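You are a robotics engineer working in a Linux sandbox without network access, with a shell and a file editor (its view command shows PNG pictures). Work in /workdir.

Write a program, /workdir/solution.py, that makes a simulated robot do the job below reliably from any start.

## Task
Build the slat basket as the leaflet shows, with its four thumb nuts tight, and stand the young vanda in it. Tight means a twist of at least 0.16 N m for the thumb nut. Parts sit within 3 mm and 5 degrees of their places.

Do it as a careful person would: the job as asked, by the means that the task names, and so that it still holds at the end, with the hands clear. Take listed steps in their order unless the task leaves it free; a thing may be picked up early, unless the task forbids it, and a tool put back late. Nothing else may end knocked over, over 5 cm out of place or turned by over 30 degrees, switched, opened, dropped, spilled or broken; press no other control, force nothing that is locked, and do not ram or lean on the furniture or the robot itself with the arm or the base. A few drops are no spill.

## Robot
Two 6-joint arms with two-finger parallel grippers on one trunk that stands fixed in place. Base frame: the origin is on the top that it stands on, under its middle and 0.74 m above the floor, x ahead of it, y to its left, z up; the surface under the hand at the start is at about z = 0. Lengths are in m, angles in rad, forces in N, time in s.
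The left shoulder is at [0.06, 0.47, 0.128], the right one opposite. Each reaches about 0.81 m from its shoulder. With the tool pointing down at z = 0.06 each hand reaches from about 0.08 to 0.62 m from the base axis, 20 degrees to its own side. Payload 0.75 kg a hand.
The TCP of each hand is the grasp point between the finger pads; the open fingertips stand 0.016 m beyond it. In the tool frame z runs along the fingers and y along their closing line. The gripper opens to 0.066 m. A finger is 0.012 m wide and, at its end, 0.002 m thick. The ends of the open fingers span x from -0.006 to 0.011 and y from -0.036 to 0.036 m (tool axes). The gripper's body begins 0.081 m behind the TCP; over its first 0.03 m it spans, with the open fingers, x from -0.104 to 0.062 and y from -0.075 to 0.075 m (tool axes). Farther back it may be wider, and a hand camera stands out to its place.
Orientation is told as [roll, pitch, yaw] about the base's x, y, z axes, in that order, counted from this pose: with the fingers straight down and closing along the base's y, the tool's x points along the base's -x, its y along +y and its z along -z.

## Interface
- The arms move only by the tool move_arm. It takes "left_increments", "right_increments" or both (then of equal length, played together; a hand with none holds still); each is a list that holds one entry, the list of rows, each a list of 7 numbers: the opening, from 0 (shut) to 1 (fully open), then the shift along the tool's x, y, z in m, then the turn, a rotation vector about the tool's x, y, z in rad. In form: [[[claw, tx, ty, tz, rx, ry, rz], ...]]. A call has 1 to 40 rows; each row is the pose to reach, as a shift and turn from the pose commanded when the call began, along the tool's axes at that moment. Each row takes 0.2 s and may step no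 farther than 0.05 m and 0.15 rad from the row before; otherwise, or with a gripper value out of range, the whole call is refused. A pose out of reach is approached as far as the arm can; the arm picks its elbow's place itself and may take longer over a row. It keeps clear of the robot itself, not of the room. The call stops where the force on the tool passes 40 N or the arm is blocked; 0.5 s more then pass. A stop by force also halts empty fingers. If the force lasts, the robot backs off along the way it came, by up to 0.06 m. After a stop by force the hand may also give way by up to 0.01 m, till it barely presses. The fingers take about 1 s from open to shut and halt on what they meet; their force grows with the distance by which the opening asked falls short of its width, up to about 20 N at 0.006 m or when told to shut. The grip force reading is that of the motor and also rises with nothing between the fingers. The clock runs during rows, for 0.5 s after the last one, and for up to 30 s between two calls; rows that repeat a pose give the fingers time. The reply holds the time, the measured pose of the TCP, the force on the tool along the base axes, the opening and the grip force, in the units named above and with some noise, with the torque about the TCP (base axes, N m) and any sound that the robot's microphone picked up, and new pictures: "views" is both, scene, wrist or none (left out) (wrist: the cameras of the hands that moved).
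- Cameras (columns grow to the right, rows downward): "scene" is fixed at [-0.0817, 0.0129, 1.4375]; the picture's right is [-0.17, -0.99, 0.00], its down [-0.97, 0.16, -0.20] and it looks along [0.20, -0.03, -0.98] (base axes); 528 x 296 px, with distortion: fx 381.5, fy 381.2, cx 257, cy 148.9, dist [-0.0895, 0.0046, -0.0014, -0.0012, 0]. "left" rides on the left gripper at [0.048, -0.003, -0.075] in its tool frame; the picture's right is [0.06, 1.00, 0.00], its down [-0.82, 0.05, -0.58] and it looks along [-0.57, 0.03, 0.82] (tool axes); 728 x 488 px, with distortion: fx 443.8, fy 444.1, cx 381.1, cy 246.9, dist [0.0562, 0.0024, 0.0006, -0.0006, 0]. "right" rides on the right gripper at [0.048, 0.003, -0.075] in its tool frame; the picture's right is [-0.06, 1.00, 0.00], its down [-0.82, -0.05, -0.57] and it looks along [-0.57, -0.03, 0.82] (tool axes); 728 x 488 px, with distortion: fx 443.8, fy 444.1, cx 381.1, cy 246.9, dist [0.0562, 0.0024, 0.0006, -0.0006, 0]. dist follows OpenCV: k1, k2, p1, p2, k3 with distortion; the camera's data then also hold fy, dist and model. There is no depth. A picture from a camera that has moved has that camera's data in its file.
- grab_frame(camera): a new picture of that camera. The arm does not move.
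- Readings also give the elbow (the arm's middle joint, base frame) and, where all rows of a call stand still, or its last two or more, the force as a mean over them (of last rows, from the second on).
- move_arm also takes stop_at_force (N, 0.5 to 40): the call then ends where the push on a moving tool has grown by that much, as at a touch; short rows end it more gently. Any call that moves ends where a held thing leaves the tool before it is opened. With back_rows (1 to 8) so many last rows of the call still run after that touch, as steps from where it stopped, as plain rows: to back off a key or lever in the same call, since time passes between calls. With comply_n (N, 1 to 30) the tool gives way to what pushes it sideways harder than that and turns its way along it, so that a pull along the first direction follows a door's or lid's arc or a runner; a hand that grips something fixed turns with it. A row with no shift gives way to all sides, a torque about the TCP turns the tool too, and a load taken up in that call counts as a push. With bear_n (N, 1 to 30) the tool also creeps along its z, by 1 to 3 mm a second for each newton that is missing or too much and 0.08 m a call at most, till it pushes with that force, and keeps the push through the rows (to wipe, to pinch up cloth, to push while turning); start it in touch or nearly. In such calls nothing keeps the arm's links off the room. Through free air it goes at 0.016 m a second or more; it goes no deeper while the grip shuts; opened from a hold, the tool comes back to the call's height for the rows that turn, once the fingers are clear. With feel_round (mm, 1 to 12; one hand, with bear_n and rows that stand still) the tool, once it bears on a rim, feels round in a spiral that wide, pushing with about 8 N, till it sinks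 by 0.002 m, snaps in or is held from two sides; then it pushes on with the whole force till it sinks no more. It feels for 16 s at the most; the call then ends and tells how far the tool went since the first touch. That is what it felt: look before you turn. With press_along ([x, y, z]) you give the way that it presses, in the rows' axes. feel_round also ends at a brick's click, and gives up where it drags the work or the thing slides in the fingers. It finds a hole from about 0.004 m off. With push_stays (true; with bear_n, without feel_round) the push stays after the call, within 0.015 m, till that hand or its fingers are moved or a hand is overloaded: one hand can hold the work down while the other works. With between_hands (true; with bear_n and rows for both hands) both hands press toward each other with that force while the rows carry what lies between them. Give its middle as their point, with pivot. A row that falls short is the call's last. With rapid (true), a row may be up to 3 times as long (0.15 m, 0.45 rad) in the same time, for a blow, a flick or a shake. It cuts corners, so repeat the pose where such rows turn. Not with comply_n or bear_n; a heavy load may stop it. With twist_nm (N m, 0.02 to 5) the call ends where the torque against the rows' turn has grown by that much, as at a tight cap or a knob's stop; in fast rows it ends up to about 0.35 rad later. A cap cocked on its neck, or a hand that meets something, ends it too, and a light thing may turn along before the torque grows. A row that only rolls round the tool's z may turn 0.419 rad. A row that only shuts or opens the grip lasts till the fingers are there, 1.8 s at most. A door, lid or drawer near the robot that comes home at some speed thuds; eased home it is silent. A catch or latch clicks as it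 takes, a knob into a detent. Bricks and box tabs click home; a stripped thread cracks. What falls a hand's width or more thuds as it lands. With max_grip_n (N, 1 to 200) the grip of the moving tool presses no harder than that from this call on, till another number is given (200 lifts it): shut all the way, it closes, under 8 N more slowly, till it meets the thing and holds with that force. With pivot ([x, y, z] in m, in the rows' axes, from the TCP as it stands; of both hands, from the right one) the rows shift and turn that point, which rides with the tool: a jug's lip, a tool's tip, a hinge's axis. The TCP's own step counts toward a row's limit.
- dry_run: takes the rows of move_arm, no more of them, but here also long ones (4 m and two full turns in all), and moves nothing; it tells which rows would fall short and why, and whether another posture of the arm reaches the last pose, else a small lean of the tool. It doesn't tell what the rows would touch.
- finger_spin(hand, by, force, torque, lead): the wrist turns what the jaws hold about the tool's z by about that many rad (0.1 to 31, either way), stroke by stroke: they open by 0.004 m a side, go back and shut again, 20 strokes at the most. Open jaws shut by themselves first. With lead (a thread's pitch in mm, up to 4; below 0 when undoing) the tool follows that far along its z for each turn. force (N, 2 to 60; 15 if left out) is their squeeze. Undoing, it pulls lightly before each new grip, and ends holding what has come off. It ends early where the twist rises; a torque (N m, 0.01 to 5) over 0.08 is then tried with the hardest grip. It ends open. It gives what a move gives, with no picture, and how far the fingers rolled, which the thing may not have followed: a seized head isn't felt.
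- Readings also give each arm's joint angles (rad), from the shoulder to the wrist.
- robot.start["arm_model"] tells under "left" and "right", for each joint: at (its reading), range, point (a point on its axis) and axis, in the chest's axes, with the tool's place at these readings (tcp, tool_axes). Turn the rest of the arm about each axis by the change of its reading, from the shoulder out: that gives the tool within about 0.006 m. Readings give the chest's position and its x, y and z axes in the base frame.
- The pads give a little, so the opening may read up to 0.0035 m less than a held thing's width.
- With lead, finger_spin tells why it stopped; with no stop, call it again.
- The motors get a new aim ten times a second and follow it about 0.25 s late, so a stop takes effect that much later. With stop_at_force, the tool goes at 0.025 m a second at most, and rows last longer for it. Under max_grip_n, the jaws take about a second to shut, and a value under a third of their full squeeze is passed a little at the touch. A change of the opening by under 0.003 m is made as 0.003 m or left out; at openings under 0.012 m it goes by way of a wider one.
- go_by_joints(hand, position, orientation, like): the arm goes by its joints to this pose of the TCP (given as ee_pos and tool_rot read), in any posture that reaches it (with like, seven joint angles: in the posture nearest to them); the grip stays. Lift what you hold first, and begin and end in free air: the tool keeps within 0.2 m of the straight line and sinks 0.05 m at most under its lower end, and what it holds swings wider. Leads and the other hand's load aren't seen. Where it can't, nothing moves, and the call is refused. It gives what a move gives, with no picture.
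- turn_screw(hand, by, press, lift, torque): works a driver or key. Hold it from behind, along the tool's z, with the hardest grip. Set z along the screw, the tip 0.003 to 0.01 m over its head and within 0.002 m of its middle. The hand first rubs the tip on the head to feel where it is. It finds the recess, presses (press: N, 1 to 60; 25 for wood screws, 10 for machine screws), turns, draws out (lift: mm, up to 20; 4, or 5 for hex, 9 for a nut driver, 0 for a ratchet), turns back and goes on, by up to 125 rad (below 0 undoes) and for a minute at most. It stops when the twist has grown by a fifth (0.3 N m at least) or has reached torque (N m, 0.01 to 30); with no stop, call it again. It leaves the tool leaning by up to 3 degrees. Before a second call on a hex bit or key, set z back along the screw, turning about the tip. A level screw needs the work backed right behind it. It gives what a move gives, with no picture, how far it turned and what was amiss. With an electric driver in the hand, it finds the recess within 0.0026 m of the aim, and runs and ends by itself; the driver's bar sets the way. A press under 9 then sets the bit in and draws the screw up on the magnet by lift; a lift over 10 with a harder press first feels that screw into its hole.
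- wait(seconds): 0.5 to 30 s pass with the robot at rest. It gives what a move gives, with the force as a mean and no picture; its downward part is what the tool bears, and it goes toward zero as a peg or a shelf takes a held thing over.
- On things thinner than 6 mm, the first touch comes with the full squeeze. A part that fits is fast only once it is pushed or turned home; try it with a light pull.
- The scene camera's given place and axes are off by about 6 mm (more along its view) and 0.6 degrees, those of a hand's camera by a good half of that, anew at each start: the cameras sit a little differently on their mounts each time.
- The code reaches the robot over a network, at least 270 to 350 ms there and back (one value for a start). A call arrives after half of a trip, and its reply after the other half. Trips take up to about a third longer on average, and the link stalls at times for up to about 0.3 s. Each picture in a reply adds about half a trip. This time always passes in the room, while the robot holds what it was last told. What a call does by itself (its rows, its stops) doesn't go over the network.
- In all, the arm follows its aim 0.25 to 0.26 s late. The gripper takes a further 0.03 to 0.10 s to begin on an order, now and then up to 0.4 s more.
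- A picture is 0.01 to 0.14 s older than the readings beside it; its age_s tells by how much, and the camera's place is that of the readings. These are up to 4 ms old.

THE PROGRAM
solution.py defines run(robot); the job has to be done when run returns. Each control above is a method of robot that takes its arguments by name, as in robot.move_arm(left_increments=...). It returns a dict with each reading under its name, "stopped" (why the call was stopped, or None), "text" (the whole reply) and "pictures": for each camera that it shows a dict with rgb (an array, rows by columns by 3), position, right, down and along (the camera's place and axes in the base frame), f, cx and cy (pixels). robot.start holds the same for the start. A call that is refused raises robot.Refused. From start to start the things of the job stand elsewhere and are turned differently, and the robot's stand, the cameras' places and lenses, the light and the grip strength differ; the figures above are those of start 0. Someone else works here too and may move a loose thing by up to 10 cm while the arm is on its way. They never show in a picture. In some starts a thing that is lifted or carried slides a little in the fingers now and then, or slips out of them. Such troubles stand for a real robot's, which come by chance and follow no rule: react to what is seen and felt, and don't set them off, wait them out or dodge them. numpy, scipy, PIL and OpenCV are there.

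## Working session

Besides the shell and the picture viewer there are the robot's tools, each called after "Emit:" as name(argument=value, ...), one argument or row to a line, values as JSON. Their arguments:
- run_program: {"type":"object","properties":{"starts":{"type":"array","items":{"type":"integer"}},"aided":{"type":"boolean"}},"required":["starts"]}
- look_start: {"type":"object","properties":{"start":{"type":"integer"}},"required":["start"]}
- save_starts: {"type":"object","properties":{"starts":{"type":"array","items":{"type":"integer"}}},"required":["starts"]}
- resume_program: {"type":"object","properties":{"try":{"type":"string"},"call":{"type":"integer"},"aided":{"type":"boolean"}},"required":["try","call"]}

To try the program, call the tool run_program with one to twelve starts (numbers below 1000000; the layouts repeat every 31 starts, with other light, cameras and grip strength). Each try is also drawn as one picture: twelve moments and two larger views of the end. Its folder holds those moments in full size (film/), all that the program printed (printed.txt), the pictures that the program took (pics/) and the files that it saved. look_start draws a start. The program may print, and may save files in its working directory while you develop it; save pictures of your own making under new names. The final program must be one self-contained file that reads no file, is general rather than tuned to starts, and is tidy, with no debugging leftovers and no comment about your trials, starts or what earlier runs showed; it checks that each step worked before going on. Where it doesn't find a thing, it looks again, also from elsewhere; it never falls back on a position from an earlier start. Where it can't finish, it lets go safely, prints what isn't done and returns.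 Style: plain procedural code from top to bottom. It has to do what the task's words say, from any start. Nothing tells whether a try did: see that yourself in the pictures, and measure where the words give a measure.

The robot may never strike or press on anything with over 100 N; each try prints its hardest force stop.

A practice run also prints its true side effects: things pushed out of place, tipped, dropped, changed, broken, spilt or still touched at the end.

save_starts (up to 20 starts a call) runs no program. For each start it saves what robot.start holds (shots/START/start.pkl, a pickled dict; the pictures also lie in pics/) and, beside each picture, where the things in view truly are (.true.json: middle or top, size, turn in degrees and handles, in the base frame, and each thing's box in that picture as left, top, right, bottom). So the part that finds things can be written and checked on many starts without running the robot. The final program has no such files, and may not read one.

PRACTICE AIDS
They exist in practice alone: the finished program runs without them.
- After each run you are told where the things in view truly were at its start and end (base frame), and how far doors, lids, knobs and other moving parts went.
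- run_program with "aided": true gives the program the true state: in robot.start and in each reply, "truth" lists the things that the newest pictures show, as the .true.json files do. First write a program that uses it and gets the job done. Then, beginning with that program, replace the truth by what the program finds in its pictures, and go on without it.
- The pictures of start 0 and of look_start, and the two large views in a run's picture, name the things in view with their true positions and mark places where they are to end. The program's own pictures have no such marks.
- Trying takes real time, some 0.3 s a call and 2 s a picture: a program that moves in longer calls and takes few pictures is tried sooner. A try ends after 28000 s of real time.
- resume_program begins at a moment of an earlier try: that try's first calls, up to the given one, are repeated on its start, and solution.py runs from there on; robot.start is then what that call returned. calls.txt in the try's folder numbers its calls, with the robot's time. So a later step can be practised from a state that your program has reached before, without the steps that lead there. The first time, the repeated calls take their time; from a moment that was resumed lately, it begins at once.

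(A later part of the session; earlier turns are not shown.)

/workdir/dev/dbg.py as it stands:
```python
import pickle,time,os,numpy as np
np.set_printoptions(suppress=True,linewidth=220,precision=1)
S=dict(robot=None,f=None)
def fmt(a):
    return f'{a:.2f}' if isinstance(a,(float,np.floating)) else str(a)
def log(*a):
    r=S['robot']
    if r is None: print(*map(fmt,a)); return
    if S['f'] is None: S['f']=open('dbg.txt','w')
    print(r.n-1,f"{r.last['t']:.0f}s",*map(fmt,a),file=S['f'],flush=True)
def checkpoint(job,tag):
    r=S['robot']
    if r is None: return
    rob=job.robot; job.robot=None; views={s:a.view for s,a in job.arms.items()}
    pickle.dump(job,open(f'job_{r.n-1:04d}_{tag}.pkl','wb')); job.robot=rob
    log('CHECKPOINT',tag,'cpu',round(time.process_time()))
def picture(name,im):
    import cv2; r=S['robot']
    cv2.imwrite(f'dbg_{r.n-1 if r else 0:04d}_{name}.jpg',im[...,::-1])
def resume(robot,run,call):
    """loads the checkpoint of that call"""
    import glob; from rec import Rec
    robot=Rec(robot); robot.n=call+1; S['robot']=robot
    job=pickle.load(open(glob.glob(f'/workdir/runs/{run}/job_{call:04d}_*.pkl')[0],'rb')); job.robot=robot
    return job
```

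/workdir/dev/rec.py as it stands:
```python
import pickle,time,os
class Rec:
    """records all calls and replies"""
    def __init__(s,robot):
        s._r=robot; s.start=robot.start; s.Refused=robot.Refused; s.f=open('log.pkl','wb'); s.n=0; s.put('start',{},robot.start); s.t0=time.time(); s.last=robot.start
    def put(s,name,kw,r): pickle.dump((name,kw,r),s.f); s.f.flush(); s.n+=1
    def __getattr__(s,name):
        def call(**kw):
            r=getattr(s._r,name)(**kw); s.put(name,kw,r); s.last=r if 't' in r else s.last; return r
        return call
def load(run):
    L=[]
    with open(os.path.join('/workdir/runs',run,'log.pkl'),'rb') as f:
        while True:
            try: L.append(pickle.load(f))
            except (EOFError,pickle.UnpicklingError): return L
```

```bash
cd /workdir; ls; ls dev runs tmp | head -150; wc -l dev/*.py; cat solution.py
```

```text
dev
pics
runs
shots
solution.py
start0
tmp
dev:
__pycache__
dbg.py
ds.py
edge.py
ex.py
geo.py
kin.py
ls.py
m_edge.py
m_est.py
m_find.py
m_job.py
m_kin.py
m_look.py
m_move.py
m_part.py
m_plan.py
m_shape.py
rec.py
sheet.py
tu.py

runs:
003_start1
004_start0
005_start0
006_start0
006_start2
007_start0
007_start1
007_start12
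007_start13
007_start2
007_start3
007_start4
007_start5
007_start6
007_start7
007_start8
007_start9
008_start0
009_start0
010_start0

tmp:
Ts.pkl
a.png
b.png
ba.py
c.png
cal0.pkl
cal12.pkl
cal13.pkl
cal2.pkl
cal3.pkl
cal4.pkl
cal5.pkl
cal7.pkl
cal8.pkl
cal9.pkl
d.png
e.png
fing.py
fing2.py
fr.py
job0.pkl
job12.pkl
job13.pkl
job2.pkl
job3.pkl
job4.pkl
job5.pkl
job7.pkl
job8.pkl
job9.pkl
k.py
k2.py
k3.py
lay.py
mock.py
ns.pkl
o1
o2
t.py
t1.py
t10.py
t11.py
t12.py
t2.py
t3.py
t4.py
t5.py
t6.py
t7.py
t8.py
t9.py
   25 dev/dbg.py
    6 dev/ds.py
   89 dev/edge.py
   30 dev/ex.py
   26 dev/geo.py
   22 dev/kin.py
    9 dev/ls.py
  168 dev/m_edge.py
  167 dev/m_est.py
  258 dev/m_find.py
   68 dev/m_job.py
  113 dev/m_kin.py
  164 dev/m_look.py
  127 dev/m_move.py
  292 dev/m_part.py
  143 dev/m_plan.py
   51 dev/m_shape.py
   16 dev/rec.py
   17 dev/sheet.py
   15 dev/tu.py
 1806 total
import sys,traceback; sys.path.insert(0,'/workdir/dev')
import m_job,dbg
from rec import Rec
def run(robot):
    robot=Rec(robot); dbg.S['robot']=robot
    try: m_job.run(robot)
    except Exception:
        dbg.log(traceback.format_exc()); print('EXC',traceback.format_exc()[-200:])
```

```bash
cd /workdir; cat dev/m_kin.py dev/m_edge.py dev/m_shape.py
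```

```text
import cv2
import numpy as np
from types import SimpleNamespace as Record
from scipy.linalg import block_diag
from scipy.spatial.transform import Rotation
from dbg import log, checkpoint, picture  #D

SIDES = ('left', 'right')
SHOULDER = {'left': np.array([.06, .47, .128]), 'right': np.array([.06, -.47, .128])}
UPPER_ARM, ELBOW_LEAD, FOREARM, HAND = np.hypot(.0596, .3), np.arctan2(.0596, .3), .3, .1997
JOINT_LOW = np.array([-2.9, -1.6, .22, -2.0, .3, -2.95])
JOINT_HIGH = np.array([2.9, 1.17, 3.0, 2.0, 2.14, 2.95])
DOWN = np.diag([-1., 1., -1., 1.])
FINGERTIP, FULL_OPEN = .016, .066


# ---------------------------------------------------------------- poses

def turn(axis, angle):
    """Homogeneous rotation about x (0), y (1) or z (2); angle may be an array."""
    angle = np.asarray(angle, float)
    i, j = (axis + 1) % 3, (axis + 2) % 3
    T = np.zeros(angle.shape + (4, 4))
    T[..., axis, axis] = T[..., 3, 3] = 1
    T[..., i, i] = T[..., j, j] = np.cos(angle)
    T[..., j, i] = np.sin(angle)
    T[..., i, j] = -np.sin(angle)
    return T


def shift(x=0., y=0., z=0.):
    x, y, z = np.broadcast_arrays(x, y, z)
    T = np.zeros(x.shape + (4, 4)) + np.eye(4)
    T[..., :3, 3] = np.stack([x, y, z], -1)
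    return T


def flat_pose(x, y, yaw, z=0.):
    return shift(x, y, z) @ turn(2, yaw)


def twist_pose(v):
    T = shift(*v[:3])
    T[:3, :3] = cv2.Rodrigues(np.array(v[3:6], float))[0]
    return T


def pose_twist(T):
    return np.r_[T[:3, 3], Rotation.from_matrix(T[:3, :3]).as_rotvec()]


def inverse(T):
    return np.linalg.inv(T)


def carry(T, points):
    return np.asarray(points) @ np.swapaxes(T[..., :3, :3], -1, -2) + T[..., None, :3, 3]


def yaw_of(T):
    return np.arctan2(T[..., 1, 0], T[..., 0, 0])


def wrap(angle, period=2 * np.pi):
    return (angle + period / 2) % period - period / 2


def norm(v):
    return np.linalg.norm(v, axis=-1)


# ---------------------------------------------------------------- arm geometry

def arm_frames(side, q):
    """Frames at the shoulder, the elbow, the wrist and the TCP."""
    q = np.asarray(q)
    shoulder = shift(*SHOULDER[side]) @ turn(2, q[..., 0]) @ turn(1, q[..., 1])
    elbow = shoulder @ shift(.0596, 0, .3) @ turn(1, q[..., 2])
    wrist = elbow @ shift(z=FOREARM) @ turn(2, q[..., 3]) @ turn(1, q[..., 4])
    return shoulder, elbow, wrist, wrist @ turn(2, q[..., 5]) @ shift(z=HAND)


def forward(side, q):
    return arm_frames(side, q)[3]


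def solve_joints(side, T):
    """Elbow-up joint angles for TCP poses; nan where the arm is too short."""
    w = T[..., :3, 3] - HAND * T[..., :3, 2] - SHOULDER[side]
    reach, q1 = norm(w), np.arctan2(w[..., 1], w[..., 0])
    cosine = (reach ** 2 - UPPER_ARM ** 2 - FOREARM ** 2) / (2 * UPPER_ARM * FOREARM)
    bend = np.where(np.abs(cosine) < 1, np.arccos(np.clip(cosine, -1, 1)), np.nan)
    upper = np.arctan2(norm(w[..., :2]), w[..., 2]) - np.arctan2(FOREARM * np.sin(bend), UPPER_ARM + FOREARM * np.cos(bend))
    R = turn(1, -upper - bend) @ turn(2, -q1) @ T
    return np.stack([q1, upper - ELBOW_LEAD, bend + ELBOW_LEAD, np.arctan2(R[..., 1, 2], R[..., 0, 2]),
                     np.arctan2(norm(R[..., :2, 2]), R[..., 2, 2]), np.arctan2(R[..., 2, 1], -R[..., 2, 0])], -1)


def joint_room(q):
    """How far the joints are from the limits that the program keeps; the elbow is kept bent."""
    low = JOINT_LOW + [0, 0, ELBOW_LEAD, 0, 0, 0]
    return np.nan_to_num(np.minimum(q - low, JOINT_HIGH - q).min(-1), nan=-1.)


def read_pose(reply, side):
    T = shift(*reply[side + '_ee_pos'])
    T[:3, :3] = Rotation.from_euler('xyz', reply[side + '_tool_rot']).as_matrix()
    return T @ DOWN


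def hand_pose(x, y, z, yaw, lean=0., sway=0.):
    """Fingers down, the camera looking towards yaw; lean tips the fingers that way."""
    return flat_pose(x, y, yaw, z) @ turn(1, -np.asarray(lean)) @ turn(0, sway) @ DOWN
from m_kin import *

# ---------------------------------------------------------------- shapes for edge fitting
# A shape is rows of edge samples (point, tangent, the two face normals, a rod's signed radius)
# and the boxes (middle, half size) that hide what lies behind them.


def edge_rows(points, tangents, first=(0, 0, 0), second=(0, 0, 0), radius=0.):
    return np.hstack([np.broadcast_to(np.asarray(a, float), (len(points), 3)) for a in (points, tangents, first, second)]
                     + [np.full((len(points), 1), radius)])


def line_rows(a, b, *rest, step=.0025, **more):
    a, b = np.array(a, float), np.array(b, float)
    count = max(2, int(norm(b - a) / step))
    return edge_rows(a + (np.arange(count)[:, None] + .5) / count * (b - a), (b - a) / norm(b - a), *rest, **more)


def box_shape(middle, half):
    rows, axes = [], np.eye(3)
    for a in range(3):
        b, c = (a + 1) % 3, (a + 2) % 3
        for i, j in ((1, 1), (1, -1), (-1, 1), (-1, -1)) * (half[a] > .002):
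            corner, along = middle + i * half[b] * axes[b] + j * half[c] * axes[c], (half[a] - .001) * axes[a]
            rows.append(line_rows(corner - along, corner + along, i * axes[b], j * axes[c], step=.003 if half[a] > .02 else .002))
    return np.vstack(rows), np.array([[*middle, *half]])


def rod_shape(a, b, radius):
    return np.vstack([line_rows(a, b, radius=r) for r in (radius, -radius)]), np.zeros((0, 6))


def ring_shape(middle, radius, count, face=1, wall=0):
    angle = np.arange(count) * 2 * np.pi / count
    out = np.c_[np.cos(angle), np.sin(angle), 0 * angle]
    return edge_rows(middle + radius * out, np.cross([0, 0, 1], out), (0, 0, face), wall * out), np.zeros((0, 6))


def joined(shapes):
    return tuple(np.vstack(part) for part in zip(*shapes))


def placed(shape, T):
    """The shape moved by T, whose turn is a multiple of a right angle."""
    rows, boxes = shape
    R = T[:3, :3]
    return (np.hstack([carry(T, rows[:, :3]), (rows[:, 3:12].reshape(-1, 3) @ R.T).reshape(-1, 9), rows[:, 12:]]),
            np.hstack([carry(T, boxes[:, :3]), np.abs(boxes[:, 3:] @ R.T)]))


# ---------------------------------------------------------------- pictures

def project(view, points):
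    """Pixels of points given in the camera's frame."""
    xy = points[..., :2] / np.maximum(points[..., 2:], 1e-4)
    x, y = np.moveaxis(np.clip(xy, -3, 3), -1, 0)
    k1, k2, p1, p2, k3 = view.dist
    r = x * x + y * y
    gain = 1 + r * (k1 + r * (k2 + r * k3))
    return np.stack([x * gain + 2 * p1 * x * y + p2 * (r + 2 * x * x), y * gain + p1 * (r + 2 * y * y) + 2 * p2 * x * y], -1) * view.focal + view.centre


def pixel_rays(view, pixels):
    xy = (np.asarray(pixels, float) - view.centre) / view.focal
    ray = np.concatenate([xy, np.ones(xy.shape[:-1] + (1,))], -1)
    for _ in range(5):
        ray[..., :2] += xy - (project(view, ray) - view.centre) / view.focal
    return ray


def on_plane(camera, rays, z):
    way = rays @ camera[:3, :3].T
    return camera[:3, 3] + way * ((z - camera[2, 3]) / np.minimum(way[..., 2:], -1e-3))


def sample(image, pixels):
    grid = np.ascontiguousarray(pixels, np.float32).reshape(-1, pixels.shape[-2], 2)
    out = cv2.remap(image, grid, None, cv2.INTER_LINEAR, borderMode=cv2.BORDER_REPLICATE)
    return out.reshape(pixels.shape[:-1] + image.shape[2:])


def in_sight(view, pixels, margin=4):
    height, width = view.masked.shape
    u, v = np.moveaxis(pixels, -1, 0)
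    inside = (u > margin) & (u < width - 1 - margin) & (v > margin) & (v < height - 1 - margin)
    return inside & ~view.masked[np.clip(v, 0, height - 1).astype(int), np.clip(u, 0, width - 1).astype(int)]


def behind_boxes(boxes, eye, points):
    way = eye - points
    way = np.where(np.abs(way) < 1e-9, 1e-9, way)[:, None]
    middle, half = boxes[:, :3] - points[:, None], np.abs(boxes[:, 3:] - .0003) / np.abs(way)
    enter, leave = (middle / way - half).max(-1), (middle / way + half).min(-1)
    return ((enter < leave) & (leave > 0) & (enter < 1)).any(1)


def visible_edges(view, shape, T, screens=()):
    """Points, pixels and picture normals of the edges in view; T and the screens' poses are in the camera's frame."""
    rows, boxes = shape
    eye = inverse(T)[:3, 3]
    sight = eye - rows[:, :3]
    aside = np.cross(rows[:, 3:6], sight)
    points = rows[:, :3] + rows[:, 12:] * aside / norm(aside)[:, None]
    facing = np.maximum((rows[:, 6:9] * sight).sum(1), (rows[:, 9:12] * sight).sum(1))
    seen = carry(T, points)
    pixels = project(view, seen)
    keep = ((facing > 0) | ~rows[:, 6:12].any(1)) & (seen[:, 2] > .02) & in_sight(view, pixels) & (norm(aside) > .2 * norm(sight))
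    for other, pose in [(boxes, T), *screens]:
        back = inverse(pose)
        keep[keep] = ~behind_boxes(other, back[:3, 3], carry(back, seen[keep]))
    tangent = project(view, carry(T, points[keep] + 1e-4 * rows[keep, 3:6])) - pixels[keep]
    return points[keep], pixels[keep], tangent[:, ::-1] * [-1, 1] / (norm(tangent)[:, None] + 1e-12)


def edge_peaks(view, pixels, normals, reach):
    """Offsets along the normals and weights of the four strongest edges near each pixel."""
    line = pixels[:, None] + np.arange(-reach - 2, reach + 3)[:, None] * normals[:, None]
    profile = sum(sample(view.lab, line + k * normals[:, None, ::-1] * [-1, 1]) for k in (-1.5, 0, 1.5)) / 3
    slope = norm(profile[:, 2:] - profile[:, :-2]) / 2
    a, b, c = slope[:, :-2], slope[:, 1:-1], slope[:, 2:]
    offset = np.arange(-reach, reach + 1) + np.clip(.5 * (a - c) / (a - 2 * b + c - 1e-9), -.5, .5)
    strength = np.where((b >= a) & (b > c) & in_sight(view, line[:, 2:-2], 2), b, 0)
    best = np.argsort(-strength, 1)[:, :4]
    return np.take_along_axis(offset, best, 1), np.clip((np.take_along_axis(strength, best, 1) - .9) / 5, 0, 1)


def edge_motion(view, T, points, normals):
    """Pixels that each edge moves along its normal for a twist of the body."""
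    seen = carry(T, points)
    push = normals * view.focal / seen[:, 2:]
    push = np.c_[push, -(push * seen[:, :2]).sum(1) / seen[:, 2]] @ T[:3, :3]
    return np.c_[push, np.cross(points, push)]


def fit_edges(view, shape, start, spread, screens=(), reach=10):
    """Fits a shape's pose in the camera's frame to the picture's edges, from start with the covariance spread."""
    T, stiffness = start, np.linalg.inv(spread)
    for width in ([reach] if reach > 12 else []) + [min(reach, 8), 4, 3]:
        points, pixels, normals = visible_edges(view, shape, T, screens)
        if len(points) < 12:
            return None
        offset, strength = edge_peaks(view, pixels, normals, width)
        target = (pixels * normals).sum(1)[:, None] + offset
        for blur in np.geomspace(max(.5 * width, 1.), max(.2 * width, .8), 5) if width > 3 else (.8, .7, .7):
            miss = target - (project(view, carry(T, points)) * normals).sum(1)[:, None]
            weight = strength * np.exp(-.5 * (miss / blur) ** 2)
            weight /= weight.sum(1, keepdims=True) + .12
            J = edge_motion(view, T, points, normals) / max(blur, 1.)
            information, pull = J.T @ (J * weight.sum(1)[:, None]), J.T @ (weight * miss).sum(1) / max(blur, 1.)
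            step = np.linalg.solve(information + stiffness, pull - stiffness @ pose_twist(inverse(start) @ T))
            T = T @ twist_pose(step)
    cover = np.linalg.inv(information + np.diag([1e3] * 3 + [10] * 3))
    matched = ((np.abs(miss) < 1.1) & (strength > .08)).any(1)
    return Record(T=T, count=len(points), support=matched.mean(), matched=matched, points=points,
                  offset=cover @ (pull - information @ step), cover=cover, spread=np.linalg.inv(information + stiffness))


def plain_view(picture):
    lab = cv2.cvtColor(picture['rgb'].astype(np.float32) / 255, cv2.COLOR_RGB2Lab)
    return Record(rgb=picture['rgb'], lab=cv2.GaussianBlur(lab * np.float32([1, 1.3, 1.3]), (0, 0), .7),
                  focal=np.array([picture['f'], picture.get('fy', picture['f'])]), centre=np.array([picture['cx'], picture['cy']]),
                  dist=picture.get('dist', [0] * 5), masked=np.zeros(lab.shape[:2], bool))


def given_camera(picture):
    T = shift(*picture['position'])
    T[:3, :3] = Rotation.from_matrix(np.array([picture['right'], picture['down'], picture['along']]).T).as_matrix()
    return T
from m_edge import *

# ---------------------------------------------------------------- the kit

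PITCH = .06            # half the distance between two rods
SLAT_TALL, STRAP_TALL, NUT_TALL, ROD_TOP, FLOOR_TOP = .014, .0025, .012, .111, .028
HOOP = np.array([[-28, 0, 2.5], [-18.2, 0, 50], [-11.5, 0, 57.5], [11.5, 0, 57.5], [18.2, 0, 50], [28, 0, 2.5]]) / 1000
CORNERS = np.array([[-1, -1], [-1, 1], [1, -1], [1, 1]]) * PITCH

SLAT = (joined([box_shape((0, 0, .0073), (.075, .008, .0067))]
               + [ring_shape((x, 0, z), r, 16) for x in (-PITCH, PITCH) for z, r in ((.0127, .003), (SLAT_TALL, .0043))])[0],
        np.array([[0, 0, .0066, .075, .008, .0062]]))
STRAP = joined([box_shape((0, 0, .0015), (.075, .008, .001))] + [ring_shape((x, 0, .0024), .0032, 16) for x in (-PITCH, PITCH)]
               + [rod_shape(HOOP[k], HOOP[k + 1], .0018) for k in (0, 2, 4)])
NUT = joined([ring_shape((0, 0, NUT_TALL), .0113, 48), ring_shape((0, 0, NUT_TALL), .0025, 16)])
BASE = joined([box_shape((0, y, .0073), (.07475, .00787, .0065)) for y in (-PITCH, PITCH)]
              + [box_shape((x, 0, .021), (.00787, .07475, .0064)) for x in (-.029, 0, .029)]
              + [part for x, y in CORNERS for part in (rod_shape((x, y, .016), (x, y, .095), .00218), rod_shape((x, y, .097), (x, y, .11), .00236),
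                                                       ring_shape((x, y, ROD_TOP), .00145, 8))])
SHAPES = {'pale': SLAT, 'dark': SLAT, 'strap': STRAP, 'nut': NUT, 'base': BASE}

# ---------------------------------------------------------------- the hand as its camera sees it

MOUNT = {'left': twist_pose([.04784, -.00279, -.07441, -.4904, -.462, 1.4594]),
         'right': twist_pose([.04786, .00298, -.07361, -.4693, -.4985, 1.5744])}
FINGER_OUTLINE = {-1: np.array([[17.46, 22.26, -30], [8.65, -.03, 16.75], [-1.38, -.35, 15.81], [-18.28, 4.42, -30]]) / 1000,
                  1: np.array([[17.16, 23.29, -30], [8.41, .46, 17.13], [-1.47, 0, 15.84], [-18.48, 4.83, -30]]) / 1000}
KNUCKLE = np.array([[30.5, 3, -50], [30.5, 32, -50], [-25, 32, -50], [-25, 5, -50]]) / 1000


def on_finger(points, sign, width):
    return (points + [0, width / 2, 0]) * [1, sign, 1]


def finger_shape(width):
    rows = []
    for sign, outline in FINGER_OUTLINE.items():
        points = on_finger(outline, sign, width)
        rows += [line_rows(a + .08 * (b - a), b - .08 * (b - a), step=.001) for a, b in zip(points, points[1:])]
    return np.vstack(rows), np.zeros((0, 6))


def finger_mask(view, mount, width):
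    mask = np.zeros(view.masked.shape, np.uint8)
    for sign, outline in FINGER_OUTLINE.items():
        wedge = np.vstack([outline, outline[[0, 3]] + .4 * (outline[[0, 3]] - outline[[1, 2]])])
        for corners in (wedge, KNUCKLE):
            points = np.vstack([np.linspace(a, b, 8) for a, b in zip(corners, np.roll(corners, 1, 0))])
            pixels = project(view, carry(inverse(mount), on_finger(points, sign, width)))
            cv2.fillConvexPoly(mask, cv2.convexHull(pixels.round().astype(np.int32)), 1)
    return cv2.dilate(mask, np.ones((9, 9), np.uint8)) > 0
```

```bash
cd /workdir; cat dev/m_est.py dev/m_plan.py
```

```text
from m_shape import *

# ---------------------------------------------------------------- what is known: the arms' errors and the things' places
# One Gaussian holds, for each arm, six joint offsets, four flex gains and the camera's mount, then x, y and yaw of each thing.

ARM_SPREAD = np.array([.02, .02, .02, .03, .04, .04] + [.02, .02, .05, .05] + [.002, .002, .004, .005, .005, .005])
ARM_SLOT = {'left': slice(0, 16), 'right': slice(16, 32)}
SLOTS = 48
PICTURE_SPREAD = np.diag(np.array([.0003] * 3 + [.0012] * 3) ** 2)
FIT_SPREAD = np.diag(np.array([.00015] * 3 + [.01, .003, .001]) ** 2)


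def new_belief():
    return np.zeros(32 + 3 * SLOTS), np.diag(np.r_[ARM_SPREAD, ARM_SPREAD, np.ones(3 * SLOTS)] ** 2)


def gravity_loads(side, q):
    """Rough gravity torques on the second to the fifth joint."""
    shoulder, elbow, wrist, tcp = arm_frames(side, q)
    masses = [elbow[..., :3, 3], wrist[..., :3, 3], (wrist[..., :3, 3] + tcp[..., :3, 3]) / 2]
    joints = [(shoulder, 1, masses), (elbow, 1, masses[1:]), (elbow @ shift(z=FOREARM), 2, masses[2:]), (wrist, 1, masses[2:])]
    return np.stack([sum((np.cross(m - T[..., :3, 3], [0, 0, -1]) * T[..., :3, axis]).sum(-1) for m in loads) / len(loads) for T, axis, loads in joints], -1)


def joint_errors(side, q, errors):
    flex = gravity_loads(side, q) * errors[..., 6:10]
    return errors[..., :6] + np.concatenate([0 * flex[..., :1], flex, 0 * flex[..., :1]], -1)


def true_pose(job, side, q):
    return forward(side, q + joint_errors(side, q, job.mean[ARM_SLOT[side]]))


def joints_for(job, side, T):
    """The joint readings at which the TCP truly has the pose T."""
    q = solve_joints(side, T)
    return q - joint_errors(side, q, job.mean[ARM_SLOT[side]])


def camera_mount(side, errors):
    return MOUNT[side] @ twist_pose(errors[10:])


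def camera_pose(view, errors):
    return forward(view.side, view.q + joint_errors(view.side, view.q, errors)) @ camera_mount(view.side, errors)


def camera_of(job, view):
    return view.camera if view.side == 'scene' else camera_pose(view, job.mean[ARM_SLOT[view.side]])


def adjoint(T):
    A = np.zeros((6, 6))
    A[:3, :3] = A[3:, 3:] = T[:3, :3]
    A[:3, 3:] = np.cross(T[:3, 3], T[:3, :3].T).T
    return A


def camera_motion(job, view):
    """The camera's pose and its twist, in its own frame, for a change of each entry of the belief."""
    errors = job.mean[ARM_SLOT[view.side]]
    camera = camera_pose(view, errors)
    J = np.zeros((6, len(job.mean)))
    J[:, ARM_SLOT[view.side]] = np.array([pose_twist(inverse(camera) @ camera_pose(view, errors + d)) for d in np.eye(16) * 1e-6]).T * 1e6
    return camera, J


def pose_of(job, thing):
    return flat_pose(*job.mean[thing.slot])


def put_thing(job, thing, T, spread=.02):
    """Forgets where the thing was and takes it to be near T."""
    job.mean[thing.slot] = T[0, 3], T[1, 3], yaw_of(T)
    job.cover[thing.slot, :] = job.cover[:, thing.slot] = 0
    job.cover[thing.slot, thing.slot] = np.diag([spread, spread, 10 * spread]) ** 2


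def add_thing(job, kind, T):
    taken = [thing.slot.start for thing in job.things]
    first = next(k for k in range(32, len(job.mean), 3) if k not in taken)
    job.things.append(Record(kind=kind, slot=slice(first, first + 3), seen=0, missed=0, tries=0, name=job.names))
    job.names += 1
    put_thing(job, job.things[-1], T)
    return job.things[-1]


def among(thing, things):
    return any(thing is other for other in things)


def drop_thing(job, thing):
    job.things = [other for other in job.things if other is not thing]


def expected(job, camera, motion, thing):
    """The thing's pose in the camera's frame, how it depends on the belief and on the picture's own error, and its covariance."""
    B = pose_of(job, thing)
    T = inverse(camera) @ B
    A = adjoint(inverse(T))
    J = -A @ motion
    J[:2, thing.slot.start:thing.slot.start + 2] = B[:2, :2].T
    J[5, thing.slot.start + 2] = 1
    return T, J, A, J @ job.cover @ J.T + A @ PICTURE_SPREAD @ A.T + FIT_SPREAD


def absorb(job, J, miss, noise):
    PJ = job.cover @ J.T
    gain = np.linalg.solve(J @ PJ + noise, PJ.T).T
    job.mean += gain @ miss
    job.cover -= gain @ PJ.T
    job.cover = (job.cover + job.cover.T) / 2


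def surprise(fit, T, spread):
    miss = fit.offset - pose_twist(inverse(fit.T) @ T)
    return miss, miss @ np.linalg.solve(spread + fit.cover, miss)


def learn(job, view, sightings):
    """Updates the belief from the things fitted in one picture; a thing far from where it was expected has been moved."""
    camera, motion = camera_motion(job, view)
    rows = []
    for thing, fit in sightings:
        for _ in range(2):
            T, J, A, spread = expected(job, camera, motion, thing)
            miss, size = surprise(fit, T, spread)
            if size < 30:
                rows.append((J, miss, A, fit.cover + FIT_SPREAD))
                break
            put_thing(job, thing, camera @ fit.T)
        thing.seen, thing.missed = thing.seen + 1, 0
    if rows:
        J, miss, A, noise = zip(*rows)
        absorb(job, np.vstack(J), np.concatenate(miss), block_diag(*noise) + np.vstack(A) @ PICTURE_SPREAD @ np.vstack(A).T)


def learn_mount(job, view):
    """The fingers' outline tells how the camera sits on the hand."""
    slot = np.arange(len(job.mean))[ARM_SLOT[view.side]][10:]
    mount = MOUNT[view.side] @ twist_pose(job.mean[slot])
    A = adjoint(mount)
    bare = Record(**{**vars(view), 'masked': np.zeros_like(view.masked)})
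    fit = fit_edges(bare, finger_shape(view.width), inverse(mount), A @ np.diag(ARM_SPREAD[10:] ** 2) @ A.T, reach=36)
    if fit and fit.support > .8:
        J = np.zeros((6, len(job.mean)))
        J[:, slot] = -A
        absorb(job, J, surprise(fit, inverse(mount), np.eye(6))[0], 2 * fit.cover + np.diag([.0003] * 3 + [.006] * 3) ** 2)
        return True
    return False


def hand_view(job, reply, side):
    view = plain_view(reply['pictures'][side])
    view.side, view.q, view.width = side, solve_joints(side, read_pose(reply, side)), reply[side + '_grip_width']
    hide_fingers(job, view)
    return view


def hide_fingers(job, view):
    view.masked = finger_mask(view, camera_mount(view.side, job.mean[ARM_SLOT[view.side]]), view.width)


def scene_view(picture):
    view = plain_view(picture)
    view.side, view.camera = 'scene', given_camera(picture)
    return view
from m_est import *

# ---------------------------------------------------------------- keeping clear: the hand as solids, the room as balls

TRAVEL_GAP, ABOVE_ALL, ROOM_HALF_WIDTH, SHELF_DEPTH = .02, .215, .69, .36
LEAFLET_HALF_WIDTH, LEAFLET_TALL, LEAFLET_LEAN = .213, .32, .42


def frustum(z0, first, z1, second):
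    """Outward planes and corners of the solid between two rectangles (x from, x to, y from, y to), z0 > z1."""
    planes = [[0, 0, 1, -z0], [0, 0, -1, z1]]
    for k in range(4):
        slope = (second[k] - first[k]) / (z1 - z0)
        planes.append(np.array([k < 2, k >= 2, -slope, slope * z0 - first[k]]) * (-1, 1)[k % 2] / np.hypot(1, slope))
    return np.array(planes), np.array([[r[i], r[j], z] for z, r in ((z0, first), (z1, second)) for i in (0, 1) for j in (2, 3)])


def block(x0, x1, y0, y1, z0, z1):
    return frustum(z1, (x0, x1, y0, y1), z0, (x0, x1, y0, y1))


def moved_solid(solid, T):
    return solid[0] @ inverse(T), carry(T, solid[1])


HAND_BODY = [block(-.021, .024, -.078, .078, -.102, -.073), block(.042, .065, -.012, .012, -.095, -.072), block(.02, .045, -.008, .008, -.092, -.08),
             block(-.112, -.035, -.028, .028, -.145, -.096), block(-.038, .038, -.038, .038, -.235, -.09)]
FINGER = [frustum(.0165, (-.003, .01, 0, .003), -.045, (-.027, .031, .002, .029)), block(-.027, .031, .002, .029, -.074, -.045)]
SOLIDS = {'pale': [block(-.075, .075, -.008, .008, 0, SLAT_TALL)], 'nut': [block(-.011, .011, -.011, .011, 0, NUT_TALL)],
          'strap': [block(-.075, .075, -.008, .008, 0, STRAP_TALL), block(-.027, .027, -.002, .002, 0, .061)],
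          'vanda': [block(-.027, .027, -.027, .027, 0, .05), block(-.083, .083, -.016, .016, .115, .2)]}
SOLIDS['dark'] = SOLIDS['pale']


def hand_solids(opening, load=None):
    fingers = [moved_solid(part, np.diag([1., sign, 1, 1]) @ shift(y=opening / 2)) for part in FINGER for sign in (-1, 1)]
    return HAND_BODY + fingers + ([moved_solid(part, load.pose) for part in SOLIDS[load.kind]] if load else [])


def chain(a, b, radius, step=None):
    count = int(norm(np.subtract(b, a)) / (step or radius)) + 2
    return np.c_[np.linspace(a, b, count), np.full(count, radius)]


def moved_balls(balls, T):
    return np.c_[carry(T, balls[:, :3]), balls[:, 3]]


SLAT_BALLS = chain((-.067, 0, .0055), (.067, 0, .0055), .009)
BALLS = {'pale': SLAT_BALLS, 'dark': SLAT_BALLS, 'nut': np.array([[0, 0, .002, .0135]]),
         'strap': np.vstack([chain((-.068, 0, -.005), (.068, 0, -.005), .01)] + [chain(a, b, .0025, .007) for a, b in zip(HOOP, HOOP[1:])]),
         'vanda': np.vstack([[[0, 0, .022, .031]], chain((0, 0, .05), (0, 0, .15), .0075)]
                            + [chain((0, 0, .128), (side * x, 0, z), .012) for x, z in ((.045, .142), (.05, .168), (.032, .185), (.01, .19)) for side in (-1, 1)]
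                            + [chain((side * .045, 0, .142), (side * .072, 0, .142), .012) for side in (-1, 1)]),
         'base': np.vstack([moved_balls(SLAT_BALLS, shift(y=y)) for y in (-PITCH, PITCH)]
                           + [moved_balls(SLAT_BALLS, flat_pose(x, 0, np.pi / 2, SLAT_TALL)) for x in (-.029, 0, .029)]
                           + [chain((x, y, .016), (x, y, ROD_TOP - .0025), .0025, .007) for x, y in CORNERS])}
FIXTURES = np.vstack([[[0, 0, .02, .055], [-.005, 0, .07, .042]], chain((-.02, 0, .1), (-.05, 0, .7), .028)]
                     + [np.array([[0, 0, -.2, .232], [0, 0, .04, .066], [0, 0, .12, .06], [-.1, 0, 0, .06]]) + [*at[:2], 0, 0] for at in SHOULDER.values()])


def leaflet_balls(T):
    edge = LEAFLET_HALF_WIDTH - .018
    rows = [chain((0, -edge, up), (0, edge, up), .02, .022) for up in np.linspace(.005, LEAFLET_TALL - .015, 15)]
    foot = [chain((.03, y, -.01), (.16, y, -.01), .02) for y in (-edge, edge)]
    return moved_balls(np.vstack([moved_balls(np.vstack(rows), turn(1, LEAFLET_LEAN) @ shift(x=.018)), *foot]), T)


def true_frames(job, side, q):
    return arm_frames(side, q + joint_errors(side, q, job.mean[ARM_SLOT[side]]))


def arm_balls(job, arm):
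    shoulder, elbow, wrist, tcp = true_frames(job, arm.side, arm.q)
    hand = [chain((0, 0, 0), (0, 0, -.06), .035), chain((0, -.045, -.105), (0, .045, -.105), .04), chain((.04, 0, -.095), (-.075, 0, -.125), .04), chain((0, 0, -.14), (0, 0, -.2), .055)]
    return np.vstack([chain(shoulder[:3, 3], elbow[:3, 3], .055), chain(elbow[:3, 3], wrist[:3, 3], .05), moved_balls(np.vstack(hand), tcp)])


def other_arm(job, arm):
    return job.arms[SIDES[arm.side == 'left']]


def room_balls(job, skip=()):
    """Balls that fill everything standing on the table."""
    things = [thing for thing in job.things if not among(thing, skip)]
    balls = [FIXTURES, job.leaflet_balls] + [moved_balls(BALLS[thing.kind], pose_of(job, thing)) for thing in things]
    if among(job.base, things):
        balls += [moved_balls(BALLS[kind], pose_of(job, job.base) @ seat) for kind, seat in job.placed]
    return np.vstack(balls)


def gap_to_segment(a, b, balls):
    way, offset = (b - a)[:, None], balls[:, :3] - a[:, None]
    along = np.clip((offset * way).sum(-1) / (way * way).sum(-1), 0, 1)
    return (norm(offset - along[..., None] * way) - balls[:, 3]).min(1, initial=1.)


def clearance(job, side, q, solids, balls, floor=0.):
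    """For each row of joints, the least distance of the hand's solids and the arm from the balls, the table and the walls."""
    shoulder, elbow, wrist, tcp = true_frames(job, side, np.atleast_2d(q))
    planes, corners = np.array([solid[0] for solid in solids], np.float32), carry(tcp, np.vstack([solid[1] for solid in solids]))
    low, high = corners.min((0, 1)) - .04, corners.max((0, 1)) + .04
    near = balls[((balls[:, :3] + balls[:, 3:] > low) & (balls[:, :3] - balls[:, 3:] < high)).all(1)]
    local = carry(inverse(tcp), near[:, :3]).astype(np.float32)
    beyond = [np.maximum(*[local @ planes[:, j, :3].T + planes[:, j, 3] for j in (k, k + 1)]) for k in (0, 2, 4)]
    depth = np.sqrt(sum(np.maximum(b, 0) ** 2 for b in beyond)) + np.minimum(np.max(beyond, 0), 0)
    tall = balls[(balls[:, 2] + balls[:, 3] > .07) & (norm(balls[:, :2] - SHOULDER[side][:2]) > .01)]
    room = carry(inverse(job.room), corners)
    return np.min([(depth - near[:, 3:]).min((1, 2), initial=.04), corners[..., 2].min(1) - floor,
                   ROOM_HALF_WIDTH - np.abs(room[..., 1]).max(1), SHELF_DEPTH - room[..., 0].max(1),
                   gap_to_segment(shoulder[:, :3, 3], elbow[:, :3, 3], tall) - .06, gap_to_segment(elbow[:, :3, 3], wrist[:, :3, 3], tall) - .04], 0)


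def dense_path(side, path, step=.012):
    rows = [path[:1]]
    for a, b in zip(path, path[1:]):
        rows.append(np.linspace(a, b, int(np.abs(b - a) @ [.45, .45, .3, .2, .2, .1] / step) + 2)[1:])
    return np.vstack(rows)


def route(job, arm, goal, floor=0.):
    """Joint waypoints to the goal that keep the travel gap, less only near the ends; None where there is no way."""
    solids, start = hand_solids(max(arm.opening, arm.width), arm.load), arm.q
    balls = np.vstack([room_balls(job), arm_balls(job, other_arm(job, arm))])
    ends = clearance(job, arm.side, np.array([start, goal]), solids, balls, floor) - .0015
    lifts = job.dice.normal([0, -.3, 0, 0, 0, 0], [.15, .25, .3, .1, .1, .2], (330, 2, 6)) * np.linspace(.15, 1.4, 330)[:, None, None]
    lifts[..., 4] -= lifts[..., 1] + lifts[..., 2]
    shares = np.sort(np.clip(job.dice.uniform(-.3, 1.3, (330, 2, 1)), 0, 1), 1)
    vias = start + shares * (goal - start) + lifts
    for via in [vias[0, :0]] + [via[k % 3 == 1:2 - (k % 3 == 2)] for k, via in enumerate(vias) if joint_room(via).min() > .03]:
        path = np.vstack([start, via, goal])
        q = dense_path(arm.side, path)
        run = np.r_[0, np.cumsum(norm(np.diff(forward(arm.side, q)[:, :3, 3], axis=0)))]
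        need = np.minimum(TRAVEL_GAP, np.minimum(ends[0] + .15 * run, ends[1] + .15 * (run[-1] - run)))
        if all((clearance(job, arm.side, q[k::4], solids, balls, floor) >= need[k::4]).all() for k in range(min(4, len(q)))):
            return path[1:]
    return None


def blocked_sight(job, eye, points, skip=()):
    """Which points lie behind something tall."""
    balls = room_balls(job, skip)
    return gap_to_segment(np.broadcast_to(eye, points.shape), points, balls[balls[:, 2] + balls[:, 3] > .04]) < .004
```

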